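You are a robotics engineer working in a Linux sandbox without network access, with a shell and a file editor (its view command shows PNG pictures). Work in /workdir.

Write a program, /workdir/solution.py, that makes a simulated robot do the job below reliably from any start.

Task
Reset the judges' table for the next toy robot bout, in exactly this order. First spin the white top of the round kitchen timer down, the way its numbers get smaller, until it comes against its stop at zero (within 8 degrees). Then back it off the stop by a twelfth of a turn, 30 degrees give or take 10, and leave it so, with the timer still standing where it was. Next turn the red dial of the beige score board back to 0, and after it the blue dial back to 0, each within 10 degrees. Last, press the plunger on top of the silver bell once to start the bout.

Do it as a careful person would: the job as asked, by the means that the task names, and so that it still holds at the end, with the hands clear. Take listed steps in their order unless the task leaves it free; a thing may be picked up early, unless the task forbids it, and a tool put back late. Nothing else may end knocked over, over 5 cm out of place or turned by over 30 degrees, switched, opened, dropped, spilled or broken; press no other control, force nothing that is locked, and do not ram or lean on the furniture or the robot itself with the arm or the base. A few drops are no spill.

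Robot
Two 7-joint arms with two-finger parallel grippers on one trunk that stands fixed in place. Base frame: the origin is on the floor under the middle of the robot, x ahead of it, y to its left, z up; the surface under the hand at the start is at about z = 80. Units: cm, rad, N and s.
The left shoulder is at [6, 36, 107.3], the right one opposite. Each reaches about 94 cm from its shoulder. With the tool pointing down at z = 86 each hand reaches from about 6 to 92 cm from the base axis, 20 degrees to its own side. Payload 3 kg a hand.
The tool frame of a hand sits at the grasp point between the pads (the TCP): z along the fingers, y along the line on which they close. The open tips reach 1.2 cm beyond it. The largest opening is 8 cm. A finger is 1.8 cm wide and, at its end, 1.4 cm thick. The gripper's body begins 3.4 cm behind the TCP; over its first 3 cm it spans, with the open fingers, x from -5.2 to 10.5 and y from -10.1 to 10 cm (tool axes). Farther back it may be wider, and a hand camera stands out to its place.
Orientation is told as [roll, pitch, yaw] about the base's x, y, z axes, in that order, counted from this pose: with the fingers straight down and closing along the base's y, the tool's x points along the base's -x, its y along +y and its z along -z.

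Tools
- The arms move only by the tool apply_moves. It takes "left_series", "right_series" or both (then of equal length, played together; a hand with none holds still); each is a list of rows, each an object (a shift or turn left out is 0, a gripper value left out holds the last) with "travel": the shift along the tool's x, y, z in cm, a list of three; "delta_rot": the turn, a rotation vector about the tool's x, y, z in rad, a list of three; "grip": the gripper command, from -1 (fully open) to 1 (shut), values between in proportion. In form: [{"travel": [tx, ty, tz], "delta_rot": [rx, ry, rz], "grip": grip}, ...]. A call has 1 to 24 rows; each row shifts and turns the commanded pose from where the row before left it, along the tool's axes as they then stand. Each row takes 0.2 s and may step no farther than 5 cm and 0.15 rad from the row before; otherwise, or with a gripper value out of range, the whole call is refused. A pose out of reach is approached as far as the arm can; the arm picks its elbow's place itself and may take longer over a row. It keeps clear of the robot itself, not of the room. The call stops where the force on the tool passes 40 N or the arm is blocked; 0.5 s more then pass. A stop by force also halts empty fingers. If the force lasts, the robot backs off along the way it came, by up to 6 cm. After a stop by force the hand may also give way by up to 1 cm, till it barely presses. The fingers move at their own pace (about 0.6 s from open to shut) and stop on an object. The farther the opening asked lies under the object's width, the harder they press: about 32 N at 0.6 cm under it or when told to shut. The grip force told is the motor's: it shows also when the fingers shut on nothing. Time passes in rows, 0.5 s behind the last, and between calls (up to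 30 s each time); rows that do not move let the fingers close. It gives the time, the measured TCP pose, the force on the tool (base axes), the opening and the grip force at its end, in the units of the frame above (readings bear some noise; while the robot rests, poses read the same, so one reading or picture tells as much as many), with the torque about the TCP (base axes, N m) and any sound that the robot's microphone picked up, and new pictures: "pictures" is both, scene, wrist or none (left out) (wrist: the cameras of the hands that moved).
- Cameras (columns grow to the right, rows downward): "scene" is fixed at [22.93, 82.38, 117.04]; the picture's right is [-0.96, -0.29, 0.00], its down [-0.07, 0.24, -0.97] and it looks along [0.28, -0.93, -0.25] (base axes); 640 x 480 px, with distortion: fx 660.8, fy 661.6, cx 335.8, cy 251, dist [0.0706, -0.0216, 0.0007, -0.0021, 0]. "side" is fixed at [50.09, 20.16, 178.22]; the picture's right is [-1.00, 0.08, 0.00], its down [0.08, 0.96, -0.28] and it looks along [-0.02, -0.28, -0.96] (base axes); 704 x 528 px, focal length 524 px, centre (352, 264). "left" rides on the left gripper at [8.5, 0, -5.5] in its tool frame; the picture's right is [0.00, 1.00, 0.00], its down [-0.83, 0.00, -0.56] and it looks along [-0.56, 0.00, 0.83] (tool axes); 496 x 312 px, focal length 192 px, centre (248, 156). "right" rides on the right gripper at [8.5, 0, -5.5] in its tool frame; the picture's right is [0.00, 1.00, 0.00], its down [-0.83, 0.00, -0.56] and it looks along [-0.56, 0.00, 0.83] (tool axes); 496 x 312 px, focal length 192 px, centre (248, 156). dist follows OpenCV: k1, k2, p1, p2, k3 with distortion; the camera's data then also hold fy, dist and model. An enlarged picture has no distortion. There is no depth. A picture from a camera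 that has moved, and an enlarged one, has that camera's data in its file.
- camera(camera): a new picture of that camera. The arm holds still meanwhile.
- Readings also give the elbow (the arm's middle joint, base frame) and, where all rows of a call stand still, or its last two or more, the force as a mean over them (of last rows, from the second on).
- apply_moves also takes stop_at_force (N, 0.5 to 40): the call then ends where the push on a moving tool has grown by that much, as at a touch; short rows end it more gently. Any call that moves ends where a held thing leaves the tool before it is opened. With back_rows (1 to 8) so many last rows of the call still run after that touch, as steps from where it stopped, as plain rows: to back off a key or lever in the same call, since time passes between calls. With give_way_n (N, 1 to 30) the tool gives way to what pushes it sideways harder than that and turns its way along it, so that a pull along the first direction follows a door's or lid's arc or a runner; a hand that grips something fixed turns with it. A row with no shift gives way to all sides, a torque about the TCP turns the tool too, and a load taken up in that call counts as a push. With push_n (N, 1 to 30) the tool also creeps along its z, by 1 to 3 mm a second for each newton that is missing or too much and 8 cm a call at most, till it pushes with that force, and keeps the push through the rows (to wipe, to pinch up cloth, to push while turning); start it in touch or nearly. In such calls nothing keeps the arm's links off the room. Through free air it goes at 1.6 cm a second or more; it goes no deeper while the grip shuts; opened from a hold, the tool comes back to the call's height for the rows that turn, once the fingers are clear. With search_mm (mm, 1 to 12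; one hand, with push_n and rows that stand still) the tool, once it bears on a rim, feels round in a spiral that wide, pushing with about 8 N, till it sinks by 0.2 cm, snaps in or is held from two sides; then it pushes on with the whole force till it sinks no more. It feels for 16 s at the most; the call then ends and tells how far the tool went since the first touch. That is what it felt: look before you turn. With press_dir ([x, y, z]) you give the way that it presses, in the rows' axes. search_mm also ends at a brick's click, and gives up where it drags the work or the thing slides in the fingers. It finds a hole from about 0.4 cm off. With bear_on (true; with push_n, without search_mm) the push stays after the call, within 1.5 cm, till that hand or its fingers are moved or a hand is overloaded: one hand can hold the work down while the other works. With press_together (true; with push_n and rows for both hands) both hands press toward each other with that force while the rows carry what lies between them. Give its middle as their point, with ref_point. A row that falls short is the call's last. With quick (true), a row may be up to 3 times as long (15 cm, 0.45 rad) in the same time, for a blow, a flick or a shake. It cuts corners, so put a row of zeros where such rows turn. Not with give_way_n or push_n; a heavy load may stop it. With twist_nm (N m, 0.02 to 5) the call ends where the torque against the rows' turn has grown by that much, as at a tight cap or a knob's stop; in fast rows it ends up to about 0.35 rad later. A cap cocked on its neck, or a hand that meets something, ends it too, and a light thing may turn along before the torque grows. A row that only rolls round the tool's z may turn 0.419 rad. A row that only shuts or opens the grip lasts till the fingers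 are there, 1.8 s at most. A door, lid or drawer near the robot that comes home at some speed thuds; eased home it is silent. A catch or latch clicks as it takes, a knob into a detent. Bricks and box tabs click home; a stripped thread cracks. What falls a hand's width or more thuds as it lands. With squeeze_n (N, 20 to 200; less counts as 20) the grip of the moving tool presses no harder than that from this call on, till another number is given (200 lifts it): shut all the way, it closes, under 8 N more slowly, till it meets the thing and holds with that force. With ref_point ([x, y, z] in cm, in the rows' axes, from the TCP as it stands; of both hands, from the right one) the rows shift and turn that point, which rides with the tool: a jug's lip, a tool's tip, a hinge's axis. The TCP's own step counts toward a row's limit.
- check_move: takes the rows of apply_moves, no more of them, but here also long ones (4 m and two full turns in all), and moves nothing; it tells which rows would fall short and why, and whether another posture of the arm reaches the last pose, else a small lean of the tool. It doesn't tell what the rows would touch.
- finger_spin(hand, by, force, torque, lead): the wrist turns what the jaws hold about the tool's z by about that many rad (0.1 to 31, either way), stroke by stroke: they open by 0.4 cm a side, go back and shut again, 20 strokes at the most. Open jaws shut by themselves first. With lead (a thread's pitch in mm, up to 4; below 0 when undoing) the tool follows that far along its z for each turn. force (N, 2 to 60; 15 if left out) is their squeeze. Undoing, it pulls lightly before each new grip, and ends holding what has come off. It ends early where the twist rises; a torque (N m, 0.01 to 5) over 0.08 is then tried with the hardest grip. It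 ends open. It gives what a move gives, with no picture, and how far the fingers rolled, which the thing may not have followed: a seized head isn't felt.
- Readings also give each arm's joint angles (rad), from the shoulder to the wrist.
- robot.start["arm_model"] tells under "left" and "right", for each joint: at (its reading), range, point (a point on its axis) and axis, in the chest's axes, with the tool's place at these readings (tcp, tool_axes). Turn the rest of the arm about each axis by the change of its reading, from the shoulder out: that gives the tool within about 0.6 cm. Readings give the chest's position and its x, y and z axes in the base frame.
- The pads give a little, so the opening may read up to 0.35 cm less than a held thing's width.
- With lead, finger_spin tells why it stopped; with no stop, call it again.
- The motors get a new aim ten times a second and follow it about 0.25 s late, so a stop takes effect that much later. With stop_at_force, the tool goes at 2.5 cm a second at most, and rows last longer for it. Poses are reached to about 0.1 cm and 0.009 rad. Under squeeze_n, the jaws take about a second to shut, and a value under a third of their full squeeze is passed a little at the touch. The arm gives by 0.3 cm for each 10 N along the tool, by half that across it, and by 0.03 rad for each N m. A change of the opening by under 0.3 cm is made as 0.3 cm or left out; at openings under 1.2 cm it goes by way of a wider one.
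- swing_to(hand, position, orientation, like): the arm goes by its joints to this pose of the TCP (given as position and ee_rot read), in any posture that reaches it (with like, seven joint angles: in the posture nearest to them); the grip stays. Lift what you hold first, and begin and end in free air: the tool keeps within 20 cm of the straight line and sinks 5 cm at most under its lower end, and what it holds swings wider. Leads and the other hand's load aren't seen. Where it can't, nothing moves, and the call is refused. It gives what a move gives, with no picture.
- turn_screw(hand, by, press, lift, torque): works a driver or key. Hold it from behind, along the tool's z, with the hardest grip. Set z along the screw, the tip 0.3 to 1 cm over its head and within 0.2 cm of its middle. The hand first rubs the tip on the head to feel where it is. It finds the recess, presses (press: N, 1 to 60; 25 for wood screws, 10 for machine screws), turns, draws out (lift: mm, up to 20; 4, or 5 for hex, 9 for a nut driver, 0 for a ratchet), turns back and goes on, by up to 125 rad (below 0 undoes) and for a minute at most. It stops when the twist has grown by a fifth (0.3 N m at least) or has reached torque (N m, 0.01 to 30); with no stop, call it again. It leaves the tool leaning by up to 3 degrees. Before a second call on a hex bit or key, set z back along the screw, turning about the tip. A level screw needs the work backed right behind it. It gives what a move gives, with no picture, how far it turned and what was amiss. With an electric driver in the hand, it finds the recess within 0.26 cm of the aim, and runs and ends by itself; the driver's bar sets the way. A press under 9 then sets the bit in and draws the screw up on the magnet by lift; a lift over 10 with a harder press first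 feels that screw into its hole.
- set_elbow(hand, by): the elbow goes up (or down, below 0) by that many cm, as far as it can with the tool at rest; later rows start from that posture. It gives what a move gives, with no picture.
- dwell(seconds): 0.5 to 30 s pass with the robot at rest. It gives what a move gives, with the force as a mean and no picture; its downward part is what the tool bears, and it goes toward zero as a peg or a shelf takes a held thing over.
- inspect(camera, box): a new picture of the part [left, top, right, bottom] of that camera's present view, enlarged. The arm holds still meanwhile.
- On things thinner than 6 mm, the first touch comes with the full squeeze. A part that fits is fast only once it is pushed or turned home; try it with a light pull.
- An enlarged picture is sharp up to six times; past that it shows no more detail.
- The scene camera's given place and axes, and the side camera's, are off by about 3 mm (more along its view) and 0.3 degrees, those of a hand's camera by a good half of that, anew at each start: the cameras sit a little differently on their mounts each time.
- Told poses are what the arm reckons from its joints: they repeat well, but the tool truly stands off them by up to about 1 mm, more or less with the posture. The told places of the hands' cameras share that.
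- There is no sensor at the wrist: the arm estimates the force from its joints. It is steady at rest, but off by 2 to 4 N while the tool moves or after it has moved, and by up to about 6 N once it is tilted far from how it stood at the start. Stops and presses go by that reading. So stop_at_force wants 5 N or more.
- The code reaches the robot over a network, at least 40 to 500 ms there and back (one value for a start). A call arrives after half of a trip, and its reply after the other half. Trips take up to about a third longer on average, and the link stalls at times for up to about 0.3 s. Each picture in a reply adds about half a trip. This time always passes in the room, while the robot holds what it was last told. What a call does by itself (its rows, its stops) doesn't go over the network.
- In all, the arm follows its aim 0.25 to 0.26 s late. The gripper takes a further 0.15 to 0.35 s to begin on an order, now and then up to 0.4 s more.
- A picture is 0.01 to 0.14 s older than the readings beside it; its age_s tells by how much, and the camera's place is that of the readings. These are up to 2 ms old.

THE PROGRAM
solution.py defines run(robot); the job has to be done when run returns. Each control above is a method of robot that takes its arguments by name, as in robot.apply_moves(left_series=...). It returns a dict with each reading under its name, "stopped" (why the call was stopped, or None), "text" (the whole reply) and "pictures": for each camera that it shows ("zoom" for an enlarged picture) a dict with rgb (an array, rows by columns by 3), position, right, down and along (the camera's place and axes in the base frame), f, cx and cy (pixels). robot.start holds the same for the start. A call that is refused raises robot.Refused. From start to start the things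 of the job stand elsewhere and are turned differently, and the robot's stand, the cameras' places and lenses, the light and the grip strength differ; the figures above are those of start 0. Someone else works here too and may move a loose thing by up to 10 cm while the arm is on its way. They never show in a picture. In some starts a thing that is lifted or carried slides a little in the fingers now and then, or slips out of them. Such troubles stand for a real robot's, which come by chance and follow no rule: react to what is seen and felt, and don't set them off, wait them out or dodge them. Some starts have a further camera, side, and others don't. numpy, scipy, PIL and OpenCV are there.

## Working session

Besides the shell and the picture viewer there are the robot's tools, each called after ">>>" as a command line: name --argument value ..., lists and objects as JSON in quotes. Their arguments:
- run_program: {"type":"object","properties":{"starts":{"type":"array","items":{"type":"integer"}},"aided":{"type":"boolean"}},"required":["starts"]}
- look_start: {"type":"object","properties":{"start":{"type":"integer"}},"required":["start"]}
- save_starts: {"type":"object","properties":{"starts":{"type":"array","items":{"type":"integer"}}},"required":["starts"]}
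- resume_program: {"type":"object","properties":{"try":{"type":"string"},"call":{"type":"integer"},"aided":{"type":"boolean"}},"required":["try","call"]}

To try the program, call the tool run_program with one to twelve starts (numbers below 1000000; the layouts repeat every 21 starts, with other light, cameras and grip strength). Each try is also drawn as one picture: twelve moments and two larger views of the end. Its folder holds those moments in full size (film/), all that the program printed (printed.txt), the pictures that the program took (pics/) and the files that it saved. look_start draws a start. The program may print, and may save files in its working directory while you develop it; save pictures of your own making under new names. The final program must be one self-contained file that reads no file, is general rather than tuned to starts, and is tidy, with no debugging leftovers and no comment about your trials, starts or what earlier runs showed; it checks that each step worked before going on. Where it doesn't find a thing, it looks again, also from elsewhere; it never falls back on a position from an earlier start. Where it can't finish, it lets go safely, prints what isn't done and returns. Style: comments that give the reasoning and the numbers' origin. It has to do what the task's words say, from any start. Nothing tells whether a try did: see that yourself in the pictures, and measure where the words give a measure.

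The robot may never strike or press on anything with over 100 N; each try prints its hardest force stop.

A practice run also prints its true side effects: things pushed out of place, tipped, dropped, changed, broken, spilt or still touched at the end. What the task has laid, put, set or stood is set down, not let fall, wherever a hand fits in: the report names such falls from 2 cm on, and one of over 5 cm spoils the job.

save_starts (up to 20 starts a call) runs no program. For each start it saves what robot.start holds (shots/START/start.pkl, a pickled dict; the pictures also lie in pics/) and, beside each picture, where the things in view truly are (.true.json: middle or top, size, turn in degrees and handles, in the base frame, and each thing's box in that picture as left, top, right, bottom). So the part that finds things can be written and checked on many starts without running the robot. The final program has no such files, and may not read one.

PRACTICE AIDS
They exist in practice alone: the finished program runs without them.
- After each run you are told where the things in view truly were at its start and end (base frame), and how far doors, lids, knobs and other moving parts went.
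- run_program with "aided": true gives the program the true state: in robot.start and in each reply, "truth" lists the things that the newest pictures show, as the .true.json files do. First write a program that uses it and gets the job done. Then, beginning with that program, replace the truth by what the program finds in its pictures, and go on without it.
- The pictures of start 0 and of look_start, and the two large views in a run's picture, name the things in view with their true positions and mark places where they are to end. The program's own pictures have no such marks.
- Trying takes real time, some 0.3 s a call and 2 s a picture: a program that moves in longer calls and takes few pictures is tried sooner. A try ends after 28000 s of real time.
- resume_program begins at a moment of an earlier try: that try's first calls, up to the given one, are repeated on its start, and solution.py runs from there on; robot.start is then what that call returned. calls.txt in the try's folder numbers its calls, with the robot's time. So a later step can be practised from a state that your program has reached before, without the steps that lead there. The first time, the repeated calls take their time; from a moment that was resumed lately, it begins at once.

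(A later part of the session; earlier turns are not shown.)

```bash
cd /workdir && sed -n 1,520p solution.py
```

```text
"""Reset the judges' table: kitchen timer, red dial, blue dial, bell.

Everything is found with the two hand cameras. Each step looks first, acts on what it has just
seen, and checks the result before the next one begins. The timer's top and the knobs are gripped
from above and turned with the wrist; the bell is pressed with the shut fingers.

Lengths are in cm, angles in rad; azimuths and turns count counter-clockwise as seen from above.
"""
import itertools
import math
from collections import namedtuple

import cv2
import numpy as np
from scipy import ndimage
from scipy.spatial.transform import Rotation

DEG = math.pi / 180
TABLE = 80.0    # height of the table's top in the base frame

# The hand's lowest corner is at most 1.5 below the TCP and the tallest thing on the table, the
# trophy, ends at TABLE + 10.5: from this TCP height on the hand passes over everything.
TRAVEL_Z = TABLE + 13.5

# Pitch at which a hand camera looks straight down: it looks along [-0.56, 0, 0.83] of the tool.
CAMERA_DOWN = math.atan2(0.56, 0.83)

# A pose without roll keeps the line on which the fingers close level. At yaw 0 the camera is on
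# the robot's side of the hand; a positive pitch leans the wrist away from the camera.
Pose = namedtuple("Pose", "position yaw pitch")

# An upright cylinder that the hand has to stay out of.
Column = namedtuple("Column", "xy radius top")


class Trouble(Exception):
    """A step cannot be done, or did not work."""


def wrap(angle):
    return (angle + math.pi) % (2 * math.pi) - math.pi


def heading(vector):
    return math.atan2(vector[1], vector[0])


def direction(azimuth):
    return np.stack([np.cos(azimuth), np.sin(azimuth)], axis=-1)


def at_height(xy, z):
    """Points of the room from their xy and their height, or heights."""
    xy = np.asarray(xy, float)
    return np.concatenate([xy, np.broadcast_to(np.asarray(z, float)[..., None], xy.shape[:-1] + (1,))], axis=-1)


def tool_axes(yaw, pitch, roll=0.0):
    """The tool's x, y and z as columns, in the base frame."""
    return Rotation.from_euler("xyz", [roll, pitch, yaw]).as_matrix() * [-1.0, 1.0, -1.0]


class View:
    """An undistorted picture together with the place of its camera."""

    def __init__(self, picture, shift=0.0):
        self.rgb = np.asarray(picture["rgb"], np.float32)
        self.eye = np.asarray(picture["position"], float) + shift
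        self.axes = np.array([picture[name] for name in ("right", "down", "along")], float)
        self.focal = picture["f"]
        self.middle = np.array([picture["cx"], picture["cy"]], float)

    def colours(self, points):
        """Colours at a grid of points of the room; NaN where the picture does not reach."""
        seen = (points - self.eye) @ self.axes.T
        pixels = self.middle - 0.5 + self.focal * seen[..., :2] / np.maximum(seen[..., 2:], 1e-3)
        return cv2.remap(self.rgb, pixels.clip(-9, 9999).astype(np.float32), None, cv2.INTER_LINEAR,
                         borderMode=cv2.BORDER_CONSTANT, borderValue=(np.nan,) * 3)

    def plan(self, centre, half, z, step):
        """The level plane at height z as seen from above: the xy of each cell, and its colour."""
        offsets = np.arange(-half, half + step / 2, step)
        xy = np.stack(np.meshgrid(offsets, offsets, indexing="ij"), axis=-1) + np.asarray(centre)[:2]
        return xy, self.colours(at_height(xy, z))

    def carry(self, xy, z, onto_z):
        """Where points at height z appear on the level plane at onto_z."""
        return self.eye[:2] + (xy - self.eye[:2]) * ((self.eye[2] - onto_z) / (self.eye[2] - z))


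# ---------------------------------------------------------------------------------------------
# Seeing
# ---------------------------------------------------------------------------------------------
# Colours are judged as shares of a pixel's sum, so that light and shadow do not matter.

def total(rgb):
    return rgb.sum(axis=-1) + 15.0      # the 15 keeps the grain of black pixels from counting


def whiteness(rgb):
    """The weakest channel, as a logarithm: a step in it is the same in dim and in bright light."""
    return np.log(rgb.min(axis=-1) + 10.0)


def redness(rgb):
    """Red over green, less green over blue: brown, beige and gold then count for nothing."""
    return (rgb[..., 0] - rgb[..., 1] - np.maximum(rgb[..., 1] - rgb[..., 2], 0)) / total(rgb)


def blueness(rgb):
    return (rgb[..., 2] - rgb[..., 0]) / total(rgb)


def goldness(rgb):
    """Red and green over blue; gold has about 1.3 times as much red as green."""
    return (np.minimum(rgb[..., 0], 1.3 * rgb[..., 1]) - rgb[..., 2]) / total(rgb)


# A round thing: the feature by which it stands out, the least contrast in it, the radius of the
# close picture taken of it, and its outline as (radius, z) pairs, the first of which is the plane
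# where it is looked for. Sizes were measured in enlarged pictures. Of the timer this is the white
# top; of the bell, the bright patch in which its dome mirrors the room; of a dial, the knob.
Round = namedtuple("Round", "name feature contrast frame profile")
TIMER = Round("timer", whiteness, 0.12, 4.6, ((3.15, TABLE + 5.0), (3.15, TABLE + 3.45), (2.5, TABLE + 6.1)))
BELL = Round("bell", whiteness, 0.12, 5.5, ((3.0, TABLE + 2.9),))
TROPHY = Round("trophy", goldness, 0.1, 6.5, ((3.15, TABLE + 10.5), (2.9, TABLE + 7.5)))
RED = Round("red dial", redness, 0.15, 3.5, ((1.1, TABLE + 2.2), (1.1, TABLE + 1.3)))
BLUE = Round("blue dial", blueness, 0.15, 3.5, ((1.1, TABLE + 2.2), (1.1, TABLE + 1.3)))
DIALS = RED, BLUE


def spots(view, thing, centre, half, count=4):
    """Likely places of a round thing, best first: where it stands out against most sides."""
    radius, z = thing.profile[0]
    step = radius / 6
    xy, rgb = view.plan(centre, half + 2 * radius, z, step)
    values = thing.feature(cv2.GaussianBlur(rgb, (3, 3), 0))
    # Compare a ring well inside the outline with one well outside it, in 16 directions. The
    # worst quarter of them is left out: there a neighbour or a glint may spoil the edge.
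    steps = []
    for way in direction(np.arange(0, 360, 22.5) * DEG) * radius / step:
        inner, outer = (np.roll(values, np.round(-k * way).astype(int), (0, 1)) for k in (0.6, 1.45))
        steps.append(np.nan_to_num(inner - outer))
    score = cv2.blur(np.percentile(steps, 25, axis=0), (3, 3))
    score[np.abs(xy - np.asarray(centre)[:2]).max(axis=-1) > half] = 0
    peaks = (score == ndimage.maximum_filter(score, 13)) & (score > thing.contrast)
    return list(xy[peaks][np.argsort(-score[peaks])][:count])


def fit_outline(view, thing, centre):
    """Fits the thing's silhouette to the edges near centre.

    Returns the centre, how much larger than the model the outline is, and the share of the
    outline that lies on an edge.
    """
    radii, heights = np.array(thing.profile).T
    radii = radii * (view.eye[2] - heights[0]) / (view.eye[2] - heights)
    normals = direction(np.arange(0, 360, 5) * DEG)
    design = np.c_[normals, np.ones(len(normals))]
    size = radii[0]
    for reach in (0.4 * size, 0.25 * size, 0.12 * size):
        # Seen on one level plane each circle of the profile stays a circle; the silhouette is
        # made of whichever of them reaches farthest in a direction.
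        circles = np.array([view.carry(centre, z, heights[0]) for z in heights])
        farthest = np.argmax(normals @ circles.T + radii, axis=1)
        offsets = np.arange(-reach, reach, 0.02)
        xy = circles[farthest, None] + (radii[farthest, None] + offsets)[..., None] * normals[:, None]
        values = thing.feature(view.colours(at_height(xy, heights[0])))
        fall = np.nan_to_num(-ndimage.gaussian_filter1d(values, 3, axis=1, order=1, mode="nearest"))
        edges = offsets[fall.argmax(axis=1)]
        # A step of 1 smoothed over 3 samples falls by 0.13 a sample; blur takes some of that.
        sharp = fall.max(axis=1) > 0.06 * thing.contrast
        if sharp.mean() < 0.3:
            return centre, 0.0, 0.0
        weights = sharp * 1.0
        for scale in np.geomspace(reach, 0.06, 8):
            fit = np.linalg.lstsq(design * weights[:, None], edges * weights, rcond=None)[0]
            misfit = edges - design @ fit
            weights = sharp / (1 + (misfit / scale) ** 2)
        centre = centre + fit[:2]
    return centre, fit[2], np.mean(sharp & (np.abs(misfit) < 0.04 * size))


def mirrors(view, centre, z):
    """Whether a bright disc is full of fine detail: some 7 % on the bell, 1 % on the timer."""
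    grey = view.plan(centre, 1.5, z, 0.04)[1].mean(axis=-1)
    detail = cv2.GaussianBlur(grey, (0, 0), 1.5) - cv2.GaussianBlur(grey, (0, 0), 6)
    return np.abs(detail).mean() / grey.mean() > 0.028


def recognise(view, thing, near):
    """The thing's xy if this close picture shows it within 1.5 cm of near, else None."""
    radius, z = thing.profile[0]
    for spot in spots(view, thing, near, 1.5)[:1] + [near]:
        centre, oversize, share = fit_outline(view, thing, spot)
        # A finger, a handle or a pointer may hide a third of the outline, but its size must fit.
        if share > 0.6 and abs(oversize) < 0.12 * radius:
            if thing not in (TIMER, BELL) or mirrors(view, centre, z) == (thing is BELL):
                return centre
    return None


def read_scale(view, centre):
    """Azimuths of the timer's red mark and of its number 0; None for what this side does not show."""
    # The wall is unrolled in steps of half a degree. Beyond some 55 degrees from the line of
    # sight it is too foreshortened to be trusted.
    side = heading(view.eye[:2] - centre)
    aside = np.arange(-66, 66, 0.5) * DEG

    def unrolled(low, high):
        heights = TABLE + np.arange(low, high, 0.025)
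        ring = centre + TIMER.profile[0][0] * direction(side + aside)
        return view.colours(at_height(np.tile(ring, (len(heights), 1, 1)), heights[:, None]))

    # The mark is a red line on the brown base, just under the seam at a height of 3.4.
    red = ndimage.gaussian_filter1d(redness(np.nan_to_num(unrolled(2.6, 3.2))).mean(axis=0), 2)
    peak = red.argmax()
    mark = side + aside[peak] if red[peak] - np.median(red) > 0.12 and abs(aside[peak]) < 56 * DEG else None

    # The numbers stand above the ticks, 60 degrees apart. All but 0 have two digits, so the 0
    # is known by its width: its ink spreads by 2.3 degrees, that of the others by 4.3.
    grey = unrolled(4.45, 4.9).mean(axis=-1)
    in_picture = np.isfinite(grey).all(axis=0)
    grey = np.nan_to_num(grey)
    ink = (1 - grey / (ndimage.grey_closing(grey, size=(1, 25)) + 1)).mean(axis=0) * in_picture
    ink = np.maximum(ink - np.median(ink) - 0.02, 0)
    broad = ndimage.gaussian_filter1d(ink, 8)
    zeros = []
    for peak in np.flatnonzero((broad == ndimage.maximum_filter1d(broad, 61)) & (broad > 0.03)):
        window = np.abs(aside - aside[peak]) < 12 * DEG
        middle = np.average(aside, weights=ink * window)
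        spread = math.sqrt(np.average((aside - middle) ** 2, weights=ink * window))
        if in_picture[window].all() and abs(middle) < 52 * DEG and 1.5 * DEG < spread < 3.3 * DEG:
            zeros.append(middle)
    return mark, side + min(zeros, key=abs) if zeros else None


def confirmed(azimuths):
    """The latest of these azimuths that an earlier one bears out, or None."""
    for count in range(len(azimuths) - 1, 0, -1):
        # A quarter of the way from one number to the next.
        if any(abs(wrap(azimuths[count] - earlier)) < 15 * DEG for earlier in azimuths[:count]):
            return azimuths[count]
    return None


def strongest_azimuth(values, azimuths, width):
    """Middle of the highest hump of values round a circle, and how far it stands above the rest."""
    values = np.nan_to_num(values - np.nanmedian(values))
    peak = ndimage.gaussian_filter1d(values, 2, mode="wrap").argmax()
    aside = wrap(azimuths - azimuths[peak])
    weights = np.maximum(values - values[peak] / 3, 0) * (np.abs(aside) < width)
    return azimuths[peak] + (aside @ weights) / (weights.sum() + 1e-9), values[peak]


def read_pointer(view, dial, centre):
    """Azimuth of a score dial's pointer, or None: it lies between the knob and the printed digits."""
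    azimuths = np.arange(0, 360, 2) * DEG
    xy = centre + np.linspace(1.5, 1.9, 9)[:, None, None] * direction(azimuths)
    azimuth, strength = strongest_azimuth(dial.feature(view.colours(at_height(xy, TABLE + 1.5))).mean(axis=0),
                                          azimuths, 25 * DEG)
    return azimuth if strength > dial.contrast else None


def read_handles(view, centre):
    """Azimuth of the line through the trophy's two handles, or None."""
    azimuths = np.arange(0, 360, 2) * DEG
    xy = centre + np.linspace(4.3, 4.9, 7)[:, None, None] * direction(azimuths)
    # At this radius and height there is nothing but the handles, and they come as an opposite pair.
    gold = goldness(view.colours(at_height(xy, TABLE + 8.5))).mean(axis=0)
    gold = ndimage.maximum_filter1d(gold, 3, mode="wrap")
    azimuth, strength = strongest_azimuth(np.minimum(gold, np.roll(gold, 90)), azimuths, 15 * DEG)
    return azimuth if strength > TROPHY.contrast / 2 else None


# One measurement of a thing's place: xy as found at height z, by a camera at eye on a tool
# with these axes.
Sighting = namedtuple("Sighting", "xy z eye axes")


def reconcile(sightings):
    """Finds the camera's mounting error from sightings of one thing with the hand turned differently.

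    A camera that sits off its told place shifts what it sees by an amount that turns with the
    hand. Returns the thing's xy, that error in tool axes and the largest disagreement left.
    """
    rows = []
    for sighting in sightings:
        slope = (sighting.xy - sighting.eye[:2]) / (sighting.z - sighting.eye[2])
        rows.append(np.c_[np.eye(2), -np.c_[np.eye(2), -slope] @ sighting.axes])
    design, seen = np.vstack(rows), np.concatenate([sighting.xy for sighting in sightings])
    # A sighting is good to about 0.04 and the mount to about 0.2: the ratio holds the error small.
    prior = np.c_[np.zeros((3, 2)), 0.2 * np.eye(3)]
    fit = np.linalg.lstsq(np.vstack([design, prior]), np.r_[seen, 0, 0, 0], rcond=None)[0]
    return fit[:2], fit[2:], np.abs(design @ fit - seen).max()


# ---------------------------------------------------------------------------------------------
# The arms
# ---------------------------------------------------------------------------------------------

def box_points(x, y, z):
    """Points at most 1 cm apart on the faces of a box."""
    ticks = [np.linspace(lo, hi, math.ceil(hi - lo) + 1) for lo, hi in (x, y, z)]
    points = np.stack(np.meshgrid(*ticks), axis=-1).reshape(-1, 3)
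    return points[((points == points.min(0)) | (points == points.max(0))).any(1)]


def finger_points(opening):
    """Both fingers in tool axes: 1.8 wide, 1.4 thick at the pad and 2.6 near the gripper's body."""
    face = opening / 2
    finger = np.vstack([box_points((-0.9, 0.9), (face, face + 1.4), (-0.8, 1.2)),
                        box_points((-1.0, 1.0), (face, face + 2.6), (-3.4, -0.8))])
    return np.vstack([finger, finger * [1, -1, 1]])


OPEN_FINGERS = finger_points(8.0)

# The rest of the hand in tool axes, measured in pictures of it.
HAND_POINTS = np.vstack([
    box_points((-2.0, 2.0), (-10.2, 10.2), (-11.0, -3.4)),              # gripper's body
    box_points((-5.3, -2.0), (-1.7, 1.7), (-8.5, -4.7)),                # plug on its back
    box_points((7.4, 11.0), (-1.3, 1.3), (-8.3, -5.0)),                 # camera
    box_points((2.0, 7.4), (-0.6, 0.6), (-9.5, -7.0)),                  # camera's bracket
    at_height(9.3 * direction(np.arange(0, 360, 8) * DEG), -11.5)])     # wrist with its handle


def above(pose):
    """The same pose at the travel height, if it is lower than that."""
    return pose._replace(position=at_height(pose.position[:2], max(pose.position[2], TRAVEL_Z)))


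def clearance(pose, points, columns):
    """Least distance between the hand (points in tool axes) and the columns; below 0 inside."""
    placed = pose.position + points @ tool_axes(pose.yaw, pose.pitch).T
    least = math.inf
    for column in columns:
        beside = np.linalg.norm(placed[:, :2] - column.xy, axis=1) - column.radius
        over = placed[:, 2] - column.top
        gaps = np.where((beside > 0) & (over > 0), np.hypot(beside, over), np.maximum(beside, over))
        least = min(least, gaps.min())
    return least


class Kinematics:
    """Tells which poses an arm reaches with room to spare in every joint.

    An arm that runs into a joint limit stalls and reports a force that is not there. The last
    joint gets the widest margin, as its angle depends on where the arm puts its elbow.
    """
    MARGIN = np.array([0.15, 0.15, 0.15, 0.15, 0.15, 0.15, 0.35])

    def __init__(self, start, hand):
        model, chest = start["arm_model"][hand], np.array(start["chest position"])
        self.home = np.array(model["at"])
        self.low, self.high = np.array(model["range"]).T
        self.points = np.array(model["point"]) + chest
        self.axes = np.array(model["axis"]) / np.linalg.norm(model["axis"], axis=1)[:, None]
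        self.tcp = np.array(model["tcp"]) + chest
        self.tool = Rotation.from_matrix(np.array(model["tool_axes"]).T).as_matrix()
        self.shoulder = self.points[0, :2]

    def azimuth(self, position):
        return heading(position[:2] - self.shoulder)

    def unwound(self, pose):
        """The same pose with its yaw in the one full turn that the last joint can cover."""
        middle = self.azimuth(pose.position) + (self.low[6] + self.high[6]) / 2 * np.sign(self.axes[6, 2])
        return pose._replace(yaw=middle + wrap(pose.yaw - middle))

    def forward(self, joints):
        """TCP, tool axes and Jacobian at these joint angles."""
        turns = Rotation.from_rotvec(self.axes * (joints - self.home)[:, None]).as_matrix()
        rotation, shift = np.eye(3), np.zeros(3)
        axes, points = np.empty((7, 3)), np.empty((7, 3))
        for k, turn in enumerate(turns):
            axes[k], points[k] = rotation @ self.axes[k], rotation @ self.points[k] + shift
            rotation = rotation @ turn
            shift = points[k] - rotation @ self.points[k]
        tcp = rotation @ self.tcp + shift
        return tcp, rotation @ self.tool, np.vstack([np.cross(axes, tcp - points).T, axes.T])

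    def reaches(self, pose):
        """Whether the pose (its yaw as it stands, not wrapped) is reached with the elbow up."""
        swing = self.azimuth(pose.position) - self.azimuth(self.tcp)
        seed = self.home.copy()
        seed[0] += swing * np.sign(self.axes[0, 2])
        seed[6] += (pose.yaw - heading(-self.tool[:, 0]) - swing) * np.sign(self.axes[6, 2])
        # Damped Newton steps; a rad of turn weighs like 30 cm, the length of the arm's links.
        weight = np.array([1, 1, 1, 30, 30, 30.0])
        joints, wanted = seed, tool_axes(pose.yaw, pose.pitch)
        for _ in range(15):
            tcp, axes, jacobian = self.forward(joints)
            error = weight * np.r_[pose.position - tcp, Rotation.from_matrix(wanted @ axes.T).as_rotvec()]
            if np.abs(error).max() < 0.1:
                bent = joints[3] > 0.8     # a nearly straight arm is singular
                return bent and np.all((joints > self.low + self.MARGIN) & (joints < self.high - self.MARGIN))
            jacobian = jacobian * weight[:, None]
            step = jacobian.T @ np.linalg.solve(jacobian @ jacobian.T + np.eye(6), error)
            joints = joints + step / max(1.0, np.abs(step).max() / 0.5)
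        return False


class Arm:
    """One arm with its gripper and its camera."""
    # The limits of apply_moves, less what a first row needs to make up for the arm's own error.
    ROW_CM, ROW_RAD, CALL_ROWS = 4.5, 0.14, 24

    def __init__(self, robot, hand):
        self.robot, self.hand = robot, hand
        self.readings = robot.start
        self.kinematics = Kinematics(robot.start, hand)
        view = View(robot.start["pictures"][hand])
        self.camera_place = self.axes.T @ (view.eye - self.position)
        self.camera_axes = view.axes @ self.axes
        self.lens = view.focal, view.middle, np.array(view.rgb.shape[1::-1])
        self.camera_error = np.zeros(3)     # in tool axes; see Job.calibrate

    def read(self, name):
        return self.readings[f"{self.hand}_{name}"]

    @property
    def position(self):
        return np.array(self.read("position"), float)

    @property
    def axes(self):
        roll, pitch, yaw = self.read("ee_rot")
        return tool_axes(yaw, pitch, roll)

    @property
    def pose(self):
        _, pitch, yaw = self.read("ee_rot")
        return self.kinematics.unwound(Pose(self.position, yaw, pitch))

    # -- moving --

    def play(self, rows, **options):
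        """Runs rows, in as many calls as it takes; returns why they were stopped, or None."""
        for first in range(0, len(rows), self.CALL_ROWS):
            series = {f"{self.hand}_series": rows[first:first + self.CALL_ROWS]}
            self.readings = self.robot.apply_moves(**series, **options)
            if self.readings["stopped"]:
                return self.readings["stopped"]
        return None

    def shift_row(self, shift):
        """A row that shifts the tool by a vector of the base frame."""
        return {"travel": (self.axes.T @ shift).tolist()}

    @staticmethod
    def grip_row(opening):
        return {"grip": 1 - opening / 4}     # -1 is the full 8 cm, 1 is shut

    def line(self, start, end, bulge=0.0):
        """Poses one row apart from start to end, bowed away from the shoulder by bulge.

        A way that is bowed inward is so for want of reach: the hand also stands upright on it.
        """
        upright = 1.0 if bulge < 0 else 0.0
        length = np.linalg.norm(end.position - start.position) + math.pi * abs(bulge)
        lean = abs(end.pitch - start.pitch) + upright * math.pi * max(abs(start.pitch), abs(end.pitch))
        turn = math.hypot(end.yaw - start.yaw, lean)
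        count = math.ceil(max(length / self.ROW_CM, turn / self.ROW_RAD) - 1e-3)
        outward = at_height(direction(self.kinematics.azimuth((start.position + end.position) / 2)), 0)
        poses = []
        for s in np.linspace(0, 1, count + 1)[1:]:
            position, yaw, pitch = (a + s * (b - a) for a, b in zip(start, end))
            bow = math.sin(math.pi * s)
            poses.append(Pose(position + bow * bulge * outward, yaw, pitch * (1 - bow * upright)))
        return poses

    def rows_through(self, poses):
        rows, position, axes = [], self.position, self.axes
        for pose in poses:
            after = tool_axes(pose.yaw, pose.pitch)
            rows.append({"travel": (axes.T @ (pose.position - position)).tolist(),
                         "delta_rot": Rotation.from_matrix(axes.T @ after).as_rotvec().tolist()})
            position, axes = pose.position, after
        return rows

    def go(self, pose, opening=8.0):
        """Rises to the travel height if need be, and moves to a pose at or above that height."""
        start = self.pose
        rise = self.line(start, above(start))
        # The straight way may pass too near the shoulder or too far from it: then bow it.
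        ways = [self.line(above(start), self.kinematics.unwound(pose), bulge) for bulge in (0, 6, -6, 12, -12, 18)]
        way = next((w for w in ways if all(map(self.kinematics.reaches, w[1:-1:2]))), ways[0])
        rows = self.rows_through(rise + way)
        # The last row stands still, so that the arm is at rest for a picture.
        rows += [{}]
        rows[len(rise)].update(self.grip_row(opening))
        stopped = self.play(rows)
        if stopped or np.linalg.norm(self.position - pose.position) > 1.0:
            raise Trouble(f"the {self.hand} arm did not get where it was sent ({stopped})")

    def lower(self, position):
        """Goes down to a position from above it, and stops at the first touch."""
        start = self.pose
        # 10 N is clear of the 2 to 4 N by which the force reading wanders in motion.
        stopped = self.play(self.rows_through(self.line(start, start._replace(position=position))), stop_at_force=10)
        if stopped or np.linalg.norm(self.position - position) > 0.5:
            raise Trouble(f"the {self.hand} hand was held up on its way down ({stopped})")

    def grip(self, width, squeeze):
        """Shuts the fingers and checks that they hold something of that width."""
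        self.play([self.grip_row(0.0), {}, {}], squeeze_n=squeeze)
        # The pads give, so the opening reads up to 0.35 less than the width.
        if not width - 0.6 < self.read("opening") < width + 0.4:
            raise Trouble(f"the fingers closed to {self.read('opening')} cm instead of {width} cm")

    def bear_down(self, force):
        """Pushes what the hand holds onto the table; returns the force that was reached."""
        unloaded, height, borne = self.read("mean force")[2], self.position[2], 0.0
        for most in (0.6 * force, force, force):
            # The arm gives by 0.03 cm for each N: a little less than that never overshoots.
            step = 0.027 * min(force - borne, most)
            if self.play([self.shift_row([0, 0, -step / 2])] * 2 + [{}, {}]):
                raise Trouble("pressing down was stopped")
            borne = self.read("mean force")[2] - unloaded
```

```bash
cd /workdir && sed -n 521,1030p solution.py
```

```text
            # Once the fingers begin to slide, they bear all that they can.
            if borne > force - 3 or height - self.position[2] > 0.25:
                break
        return borne

    def spin(self, turn, pace, **options):
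        """Turns the hand about the vertical through the TCP, by up to pace in each row."""
        count = math.ceil(abs(turn) / pace)
        return self.play([{"delta_rot": (self.axes.T @ [0, 0, turn / count]).tolist()}] * count, **options)

    def let_go(self, opening, borne=0.0):
        """Takes most of the push off, so that the fingers do not snap down, and opens them."""
        # Four fifths of the 0.03 cm by which the arm gives for each N: it never pulls upward.
        self.play([self.shift_row([0, 0, 0.024 * borne]), {}, self.grip_row(opening)])

    def plan_sweep(self, point, opening, turns, yaws, columns):
        """Poses for a grip at point and a turn about the vertical, clear of the columns.

        turns are the turns that would do, best first; yaws are (cost, yaw) pairs to begin from.
        Leaning the hand helps past a tall neighbour and near the shoulder. Its range keeps the
        camera and the plug 1 cm higher than the grip, and so above all low things on the table.
        """
        hand = np.vstack([HAND_POINTS, finger_points(opening)])
        columns = [c for c in columns if np.linalg.norm(c.xy - point[:2]) < c.radius + 18]
        starts = []
        for (cost, yaw), pitch in itertools.product(yaws, (0.0, 0.15, -0.15, 0.3, -0.3, 0.42, 0.55)):
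            # Leaning lowers a corner of the finger tips, which are 1.2 long and 0.9 to each side.
            dip = 1.2 * math.cos(pitch) + 0.9 * abs(math.sin(pitch)) - 1.2
            start = self.kinematics.unwound(Pose(point + [0, 0, dip], yaw, pitch))
            starts.append((cost + 6 * abs(pitch) + 0.3 * abs(start.yaw - self.pose.yaw), start))
        starts.sort(key=lambda entry: entry[0])
        # Room comes first, then the longest turn, then an upright hand near its present yaw. The
        # least room is still twice the error in a column's place.
        for room, turn, (_, start) in itertools.product((2.0, 1.4, 1.0, 0.6), turns, starts):
            steps = np.linspace(0, turn, math.ceil(abs(turn) / (5 * DEG)) + 1)
            sweep = [start._replace(yaw=start.yaw + step) for step in steps]
            if all(clearance(pose, hand, columns) > room for pose in sweep):
                if all(map(self.kinematics.reaches, sweep[::3] + [sweep[-1], above(start), above(sweep[-1])])):
                    return sweep
        raise Trouble(f"there is no room for the {self.hand} hand at {np.round(point)}")

    # -- looking --

    def look(self, point=None, radius=0.0):
        """A picture enlarged to show radius cm around a point, or else the whole view.

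        Both are taken with inspect, whose pictures have no distortion.
        """
        focal, middle, size = self.lens
        box = np.r_[0, 0, size]
        if point is not None:
            seen = self.camera_axes @ (self.axes.T @ (point - self.position) - self.camera_place)
            pixel = (middle + focal * seen[:2] / seen[2]).clip(10, size - 10)
            half = focal * radius * np.linalg.norm(seen) / seen[2] ** 2
            box = np.r_[np.maximum(pixel - half, 0), np.minimum(pixel + half, size)]
        reply = self.robot.inspect(camera=self.hand, box=[int(round(edge)) for edge in box])
        return View(reply["pictures"]["zoom"], self.axes @ self.camera_error)

    def shows(self, pose, point, radius):
        """Whether a ball is wholly in the picture from this pose, and clear of the open fingers."""
        focal, middle, _ = self.lens
        toward = tool_axes(pose.yaw, pose.pitch).T @ (point - pose.position) - self.camera_place
        seen = self.camera_axes @ toward
        spread = math.asin(min(1.0, radius / np.linalg.norm(toward)))
        inside = np.abs(np.arctan2(seen[:2], seen[2])) + spread < np.arctan(middle / focal)
        fingers = OPEN_FINGERS - self.camera_place
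        nearest = (fingers @ toward / np.linalg.norm(fingers, axis=1)).max() / np.linalg.norm(toward)
        return inside.all() and nearest < math.cos(spread)

    def viewpoint(self, point, radius, azimuth, slant, distance):
        """A pose from which the camera sees a ball, as nearly as possible from the given side.

        slant is the angle between the line of sight and the vertical. Each concession below has
        its cost in front: the side of the camera matters most, then its slant and distance, and
        the hand's own posture least.
        """
        asides = [(0, 0), (2, 20), (2, -20), (5, 40), (5, -40)]
        retreats = [(0, 1.0, 1.0), (1.5, 0.8, 1.25), (3, 0.7, 1.6)]
        twists = [(0, 0), (0.6, 30), (0.6, -30), (1.2, 60), (1.2, -60), (1.8, 90), (1.8, -90)]
        leans = [(0, 0.0), (0.3, 0.25), (0.3, -0.25), (0.8, 0.5), (0.8, -0.5)]
        options = sorted(itertools.product(asides, retreats, twists, leans),
                         key=lambda option: sum(part[0] for part in option))
        for (_, aside), (_, steeper, farther), (_, twist), (_, lean) in options:
            side, tilt = azimuth + aside * DEG, slant * steeper
            eye = point + distance * farther * at_height(direction(side) * math.sin(tilt), math.cos(tilt))
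            yaw, pitch = side + math.pi + twist * DEG, CAMERA_DOWN - tilt + lean
            position = eye - tool_axes(yaw, pitch) @ self.camera_place
            pose = self.kinematics.unwound(Pose(position, yaw, pitch))
            # Outside this range of pitch the camera or the wrist would hang below the fingers.
            if (position[2] >= TRAVEL_Z and -0.5 <= pitch <= 0.9
                    and self.shows(pose, point, radius) and self.kinematics.reaches(pose)):
                return pose
        raise Trouble(f"the {self.hand} camera cannot be brought to look at {np.round(point)}")


# ---------------------------------------------------------------------------------------------
# The job
# ---------------------------------------------------------------------------------------------

# Places that the search looks down on, one after another, till it has found everything. Each
# picture covers about 50 by 90 cm; they overlap, since the fingers hide two corners of each.
SURVEY = [(58, -10), (46, 24), (64, 12), (70, -18), (42, 42), (42, -20), (44, 4), (66, 34)]

# What stands tall enough to be in the hand's way, as (radius, height) of nested cylinders: the
# timer; the bell's foot, dome and plunger; the trophy's cup and the circle round its handles.
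SHAPES = {TIMER: [(3.2, 6.1)], BELL: [(4.2, 4.2), (2.6, 5.2), (0.8, 6.4)], TROPHY: [(3.2, 10.5), (5.2, 9.7)]}

# The timer runs down by itself, by 0.1 degrees a second. Left near the upper end of the 20 to 40
# degrees that are asked, it is near their middle when the rest of the job, a good minute, is done.
RUN_DOWN = 0.1 * DEG
BACK_OFF, BACK_OFF_RANGE = 35 * DEG, (32 * DEG, 39 * DEG)

# The timer's base holds still under a press of some 20 to 25 N; the firm press, for one that does
# not, still leaves room below the 40 N at which the arm stops. Strokes are short, so that a slip is
# seen while it is small. The most that is let stand is a little more than the base follows at the stop.
PRESS, FIRM_PRESS = 28, 32
LONGEST_STROKE, MOST_SLIP = 65 * DEG, 8 * DEG

# For a grip on something round, no yaw of the hand costs more than another.
ANY_YAW = [(0.0, yaw * DEG) for yaw in range(0, 360, 10)]


class Lost(Trouble):
    """A thing is not where it was last seen."""

    def __init__(self, thing):
        super().__init__(f"the {thing.name} is not where it was seen")
        self.thing = thing


class Job:
    """The steps of the job, and what has been seen of the table so far."""

    def __init__(self, robot):
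        self.arms = {hand: Arm(robot, hand) for hand in ("left", "right")}
        self.missing = [RED, BLUE, BELL, TIMER, TROPHY]
        self.hints = []         # where a missing thing was last: the first place to look
        self.places = {}        # thing -> xy where it was last seen
        self.dial_zero = None   # azimuth of the 0 of both score dials
        self.mark = None        # azimuth of the timer's red mark
        self.first_mark = None  # the same before the timer was touched
        self.zero = None        # azimuth of the 0 on its top
        self.press = PRESS      # how hard it is pressed onto the table
        self.reading = None     # what the timer showed, as long as nothing has touched it since
        self.timer_left = None  # its reading and the time when it was left backed off
        self.rung = False

    # -- arms --

    @staticmethod
    def park(arm):
        """Puts a hand high up, ahead of its shoulder and a little outward: out of the other one's way."""
        rest = Pose(at_height(arm.kinematics.shoulder * [1, 1.28] + [42, 0], TABLE + 30), 0.0, 0.0)
        if np.linalg.norm(arm.position - rest.position) > 2:
            arm.go(rest)

    def arm_at(self, xy):
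        """The arm on the side of that place, after the other one has made room."""
        mine, other = ("left", "right") if xy[1] >= 0 else ("right", "left")
        self.park(self.arms[other])
        return self.arms[mine]

    def withdraw(self):
        """Lets go of whatever a lowered hand may hold, and lifts it straight up."""
        for arm in self.arms.values():
            if arm.position[2] < TRAVEL_Z - 1:
                opening = min(8.0, arm.read("opening") + 1.7)
                arm.let_go(opening, max(arm.read("ft_force")[2], 0.0))
                arm.go(above(arm.pose), opening)

    # -- finding --

    @staticmethod
    def look_down(arm, xy, z, radius, distance):
        """Brings the camera over a point, on the side of the arm's shoulder if it can."""
        azimuth = arm.kinematics.azimuth(np.asarray(xy)) + math.pi
        arm.go(arm.viewpoint(at_height(xy, z), radius, azimuth, 8 * DEG, distance))

    @staticmethod
    def pick_out(arm, wide, thing, middle):
        """The thing's xy, or None: likely spots in a wide picture are enlarged, one by one."""
        for spot in spots(wide, thing, middle, 32):
            close = arm.look(at_height(spot, thing.profile[0][1]), thing.frame + 1)
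            centre = recognise(close, thing, spot)
            # Other things are red or blue too, but only a dial has a pointer.
            if centre is not None and (thing not in DIALS or read_pointer(close, thing, centre) is not None):
                return centre
        return None

    def locate(self):
        """Looks from one place after another till nothing is missing."""
        for place in self.hints + SURVEY:
            if not self.missing:
                break
            arm = self.arm_at(place)
            self.look_down(arm, place, TABLE, 0.0, 37)
            wide = arm.look()
            for thing in list(self.missing):
                centre = self.pick_out(arm, wide, thing, place)
                if centre is not None:
                    self.places[thing] = centre
                    self.missing.remove(thing)
        # The trophy is only something to keep away from: the job can do without it.
        self.missing = [thing for thing in self.missing if thing is not TROPHY]
        if self.missing:
            raise Trouble("not found: " + ", ".join(thing.name for thing in self.missing))
        if self.dial_zero is None:
            self.measure_board()

    def forget(self, thing):
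        """Drops all that is known of a thing, so that it is looked for anew."""
        self.hints = [self.places[thing]]
        self.missing = list(DIALS) if thing in DIALS else [thing]
        for lost in self.missing:
            del self.places[lost]
        if thing in DIALS:
            self.dial_zero = None
        elif thing is TIMER:
            self.mark = self.zero = self.reading = None

    def sight(self, arm, thing):
        """A close picture of a thing from where the hand is, and the sighting made in it."""
        z = thing.profile[0][1]
        view = arm.look(at_height(self.places[thing], z), thing.frame)
        centre = recognise(view, thing, self.places[thing])
        if centre is None:
            raise Lost(thing)
        return view, Sighting(centre, z, view.eye, arm.axes)

    def place_anew(self, arm, thing):
        """Looks straight down on a loose thing, takes its place from that picture and returns the picture."""
        self.look_down(arm, self.places[thing], thing.profile[0][1], thing.frame - 1, 22)
        view, sighting = self.sight(arm, thing)
        self.places[thing] = sighting.xy
        return view

    def calibrate(self, arm, sightings):
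        """Places things (thing -> its sightings) and takes out the camera's mounting error."""
        errors = []
        for thing, seen in sightings.items():
            self.places[thing], error, disagreement = reconcile(seen)
            # Six times the scatter of a sighting: the thing has moved between the pictures.
            if disagreement > 0.25:
                raise Lost(thing)
            errors.append(error)
        arm.camera_error += np.mean(errors, axis=0)

    def measure_board(self):
        """The knobs do not give, so the grip on them has to be true to a millimetre.

        They are looked at twice, with the hand turned half round in between.
        """
        middle = (self.places[RED] + self.places[BLUE]) / 2
        arm = self.arm_at(middle)
        sightings = {dial: [] for dial in DIALS}
        for side in (0, math.pi):
            arm.go(arm.viewpoint(at_height(middle, TABLE + 2), 7, arm.kinematics.azimuth(middle) + side, 0, 23))
            for dial, seen in sightings.items():
                seen.append(self.sight(arm, dial)[1])
        self.calibrate(arm, sightings)
        # On the board the knobs stand 9.1 apart, and the digit 0 of each lies 8.5 degrees
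        # counter-clockwise of the way from the blue one to the red one.
        across = self.places[RED] - self.places[BLUE]
        if abs(np.linalg.norm(across) - 9.1) > 1:
            raise Lost(RED)
        self.dial_zero = heading(across) + 8.5 * DEG

    def obstacles(self, arm, work, z):
        """The tall things round a grip at height z; those that may matter are looked at anew."""
        columns = []
        for thing, shape in SHAPES.items():
            if thing is work or thing not in self.places:
                continue
            # The gripper's body sweeps 11 cm round, from 3.4 above the grip on (1 more is kept
            # free), and someone may have moved the thing by 10 since it was seen.
            distance = np.linalg.norm(self.places[thing] - self.places[work])
            handles = None
            if any(TABLE + height > z + 2.4 and distance < 11 + radius + 10 for radius, height in shape):
                view = self.place_anew(arm, thing)
                if thing is TROPHY:
                    handles = read_handles(view, self.places[thing])
            parts = [Column(self.places[thing], radius, TABLE + height) for radius, height in shape]
            if handles is not None:
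                # The handles are only 0.8 thick: the hand may use the rest of their circle.
                cup, circle = parts
                parts = [cup] + [Column(cup.xy + out * direction(handles), 0.4, circle.top)
                                 for out in (-4.8, -4.2, -3.6, 3.6, 4.2, 4.8)]
            columns += parts
        return columns

    def hover(self, arm, thing, pose, opening):
        """Goes above a pose and makes sure, last thing before going down, that the thing is there."""
        arm.go(above(pose), opening)
        # The fingers come down with 0.85 to spare on either side of a knob or of the timer.
        if np.linalg.norm(self.sight(arm, thing)[1].xy - self.places[thing]) > 0.6:
            raise Lost(thing)

    # -- the timer --

    def look_at_scale(self, arm, side):
        """Looks at the timer's wall from one side; returns the sighting and what read_scale finds."""
        arm.go(arm.viewpoint(at_height(self.places[TIMER], TABLE + 4.5), 4, side, 45 * DEG, 23))
        sighting = self.sight(arm, TIMER)[1]
        centre = self.places[TIMER] = sighting.xy
        # In a picture of the whole timer its white outshines the thin digits: enlarge the wall alone.
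        front = centre + TIMER.profile[0][0] * direction(heading(sighting.eye[:2] - centre))
        return sighting, read_scale(arm.look(at_height(front, TABLE + 4.5), 3.0), centre)

    def read_timer(self, arm):
        """How far the timer is from its stop: the angle from its 0 to the red mark."""
        if self.reading is not None:
            return self.reading
        # Each view reads 52 degrees to either side, so the first four go all round. None needs
        # the hand between the timer and the shoulder, and the wrist takes them in one turn.
        outward = arm.kinematics.azimuth(self.places[TIMER])
        mirror = 1 if arm.hand == "left" else -1
        sides = [outward + mirror * side * DEG for side in (-45, 45, 135, -135, 0, 90, -90)]
        # Half a number can pass for the 0, so the mark and the 0 each have to be found twice in
        # one place. After a stroke, the place where they ought to be stands for the first time.
        # The first reading takes three views at least, to calibrate the camera as well.
        findings, least_views = ([], []), 3
        if self.mark is not None:
            findings, least_views = ([self.mark], [self.zero]), 1
            sides[:0] = self.zero + BACK_OFF / 2, self.mark
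        mark, zero, sightings = None, None, []
        while mark is None or zero is None or len(sightings) < least_views:
            if not sides or len(sightings) > 15:
                raise Trouble("the timer's scale cannot be read")
            side = sides.pop(0)
            sighting, found = self.look_at_scale(arm, side)
            sightings.append(sighting)
            for azimuth, azimuths in zip(found, findings):
                if azimuth is not None:
                    azimuths.append(azimuth)
                    if confirmed(azimuths) is None:
                        # The second look is from a little beyond it, so that it differs from the first.
                        beyond = azimuth + math.copysign(15 * DEG, wrap(azimuth - side))
                        sides.insert(max(least_views - len(sightings), 0), beyond)
            mark, zero = map(confirmed, findings)
        if self.mark is None:
            self.calibrate(arm, {TIMER: sightings})
            self.first_mark = mark
        # The top turns through 355 degrees; what is left of the circle is a 0 read slightly low.
        reading = (mark - zero) % (2 * math.pi)
        self.mark, self.zero, self.reading = mark, zero, reading if reading < 356 * DEG else 0.0
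        print(f"The timer shows {self.reading / DEG:.1f} degrees.")
        return self.reading

    def twist_timer(self, arm, turn, press):
        """One stroke on the timer's top, by that turn or as much of it as there is room for.

        The timer stands loose: its base turns along unless it is pressed onto the table.
        """
        # The pads' give and the creep of the base take some 2 degrees and 1.5 % of a stroke.
        turn = 1.015 * turn + math.copysign(2 * DEG, turn)
        # The finger tips, 1.2 below the TCP, stay 0.75 above the seam and take the top alone.
        z = TABLE + 5.35
        columns = self.obstacles(arm, TIMER, z)
        sweep = arm.plan_sweep(at_height(self.places[TIMER], z), 8.0, [turn, turn / 2, turn / 3], ANY_YAW, columns)
        self.hover(arm, TIMER, sweep[0], 8.0)
        self.reading = None
        arm.lower(sweep[0].position)
        # This squeeze just carries the press; in a harder grip the base slips sooner.
        arm.grip(width=6.3, squeeze=0.9 * self.press)
        borne = arm.bear_down(press) if press else 0.0
        turn = sweep[-1].yaw - sweep[0].yaw
        stopped = arm.spin(turn, arm.ROW_RAD)
        if stopped:
            raise Trouble(f"turning the timer was stopped ({stopped})")
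        self.zero += turn
        arm.let_go(8.0, borne)

    def turn_timer_toward(self, arm, goal):
        """One stroke toward a reading; a base that has slipped round is first turned back."""
        slip = wrap(self.mark - self.first_mark)
        if abs(slip) > MOST_SLIP:
            print(f"The timer's base has slipped by {slip / DEG:.0f} degrees: turning it back.")
            self.twist_timer(arm, -slip, press=0)
        if abs(slip) > 2 * MOST_SLIP:
            self.press = FIRM_PRESS
        # The numbers grow counter-clockwise, so that is the way that brings 0 to the mark.
        turn = self.read_timer(arm) - goal
        self.twist_timer(arm, np.clip(turn, -LONGEST_STROKE, LONGEST_STROKE), self.press)

    def turn_timer_down(self):
        arm = self.arm_at(self.places[TIMER])
        for _ in range(12):
            # The scale is read to about 1 degree, so this is well within the 8 that are asked.
            if self.read_timer(arm) < 4 * DEG:
                return
            # Aiming past 0 brings it surely against the stop, where the base merely follows.
            self.turn_timer_toward(arm, -2 * DEG)
        raise Trouble("the timer does not come to its stop")

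    def back_timer_off(self):
        arm = self.arm_at(self.places[TIMER])
        for _ in range(6):
            reading = self.read_timer(arm)
            if BACK_OFF_RANGE[0] < reading < BACK_OFF_RANGE[1]:
                self.timer_left = reading, arm.readings["time_s"]
                return
            self.turn_timer_toward(arm, BACK_OFF)
        raise Trouble("the timer cannot be set to a twelfth of a turn")

    # -- the score board --

    def zero_dial(self, dial):
        arm = self.arm_at((self.places[RED] + self.places[BLUE]) / 2)
        # The finger tips end 0.35 above the board, which is 1.2 thick.
        z = TABLE + 2.75
        columns = self.obstacles(arm, dial, z)
        for _ in range(6):
            self.look_down(arm, self.places[dial], TABLE + 2, 3, 23)
            view, sighting = self.sight(arm, dial)
            pointer = read_pointer(view, dial, sighting.xy)
            if pointer is None:
                raise Trouble(f"the pointer of the {dial.name} cannot be seen")
            # The digits 0 to 5 run clockwise, a detent of 40 degrees apart; the circle is cut
            # in the middle of the 160 degrees that have none.
            turn = (self.dial_zero - pointer + 80 * DEG) % (2 * math.pi) - 80 * DEG
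            print(f"The {dial.name} is {turn / DEG:.1f} degrees from 0.")
            if abs(turn) < 6 * DEG:
                return
            # The pads close across the pointer; up to 30 degrees off that they still miss it.
            yaws = [(abs(skew) / 15, pointer + (skew + flip) * DEG)
                    for skew in range(-30, 31, 10) for flip in (0, 180)]
            sweep = arm.plan_sweep(at_height(self.places[dial], z), 4.0, [turn, min(turn, 40 * DEG)], yaws, columns)
            self.hover(arm, dial, sweep[0], 4.0)
            arm.lower(sweep[0].position)
            arm.grip(width=2.3, squeeze=20)
            # The detents take less than 0.15 N m: much more than that is the dial's stop.
            arm.spin(sweep[-1].yaw - sweep[0].yaw, 0.12, twist_nm=0.4)
            arm.let_go(4.0)
        raise Trouble(f"the {dial.name} does not come to 0")

    # -- the bell --

    def ring_bell(self):
        if self.rung:
            return
        arm = self.arm_at(self.places[BELL])
        # The plunger's top is 6.4 high and it travels 0.6. The shut finger tips, 1.2 below the
        # TCP, are sent 0.1 farther than that, which the arm's own give turns into some 3 N.
        z = TABLE + 6.4 - 0.6 - 0.1 + 1.2
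        columns = self.obstacles(arm, BELL, z)
        self.place_anew(arm, BELL)
        bottom = arm.plan_sweep(at_height(self.places[BELL], z), 0.0, [0.0], ANY_YAW, columns)[0]
        self.hover(arm, BELL, bottom, 0.0)
        arm.lower(bottom.position + [0, 0, 1.2])
        unloaded = arm.read("ft_force")[2]
        # The plunger ends on a hard stop, so it is pushed by only 0.1 a row. While the bell stays
        # silent the push grows, without letting up: it remains one press.
        for rows in (12, 3, 3):
            stopped = arm.play([arm.shift_row([0, 0, -0.1])] * rows, stop_at_force=20)
            heard = arm.readings.get("heard")
            if heard or stopped:
                break
        # A plunger that is felt to stand at the end of its way must not be pressed again either.
        self.rung = bool(heard) or (not stopped and arm.read("ft_force")[2] - unloaded > 12)
        arm.go(above(arm.pose), 0.0)
        if not self.rung:
            raise Trouble("the bell's plunger was neither heard nor felt to go down")
        print("The bell is rung.")

    def finish(self):
        for arm in self.arms.values():
            self.park(arm)
        reading, since = self.timer_left
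        reading -= RUN_DOWN * (max(arm.readings["time_s"] for arm in self.arms.values()) - since)
        if reading < 20 * DEG:
            print(f"Not done: the timer has run down to about {reading / DEG:.0f} degrees meanwhile.")
        else:
            print(f"The table is reset; by now the timer is at about {reading / DEG:.0f} degrees.")

    # -- all of it --

    def persevere(self, step):
        """Runs a step. Each step begins by looking, so after trouble it can simply begin again."""
        for tries_left in (4, 3, 2, 1, 0):
            try:
                self.withdraw()
                self.locate()
                return step()
            except Trouble as trouble:
                if not tries_left:
                    raise
                print(f"Looking again: {trouble}.")
                if isinstance(trouble, Lost):
                    self.forget(trouble.thing)


def run(robot):
    job = Job(robot)
    steps = [("turning the timer down to its stop", job.turn_timer_down),
             ("backing the timer off", job.back_timer_off),
             ("turning the red dial to 0", lambda: job.zero_dial(RED)),
             ("turning the blue dial to 0", lambda: job.zero_dial(BLUE)),
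             ("pressing the bell", job.ring_bell),
             ("taking the hands away", job.finish)]
    for done, (_, step) in enumerate(steps):
        try:
            job.persevere(step)
        except (Trouble, robot.Refused) as trouble:
            # The order is part of the job, so the later steps are left as well.
            print(f"Stopped: {trouble}. Not done: {'; '.join(name for name, _ in steps[done:])}.")
            try:
                job.withdraw()
            except (Trouble, robot.Refused) as hindrance:
                print(f"The hand is not clear: {hindrance}.")
            return
```

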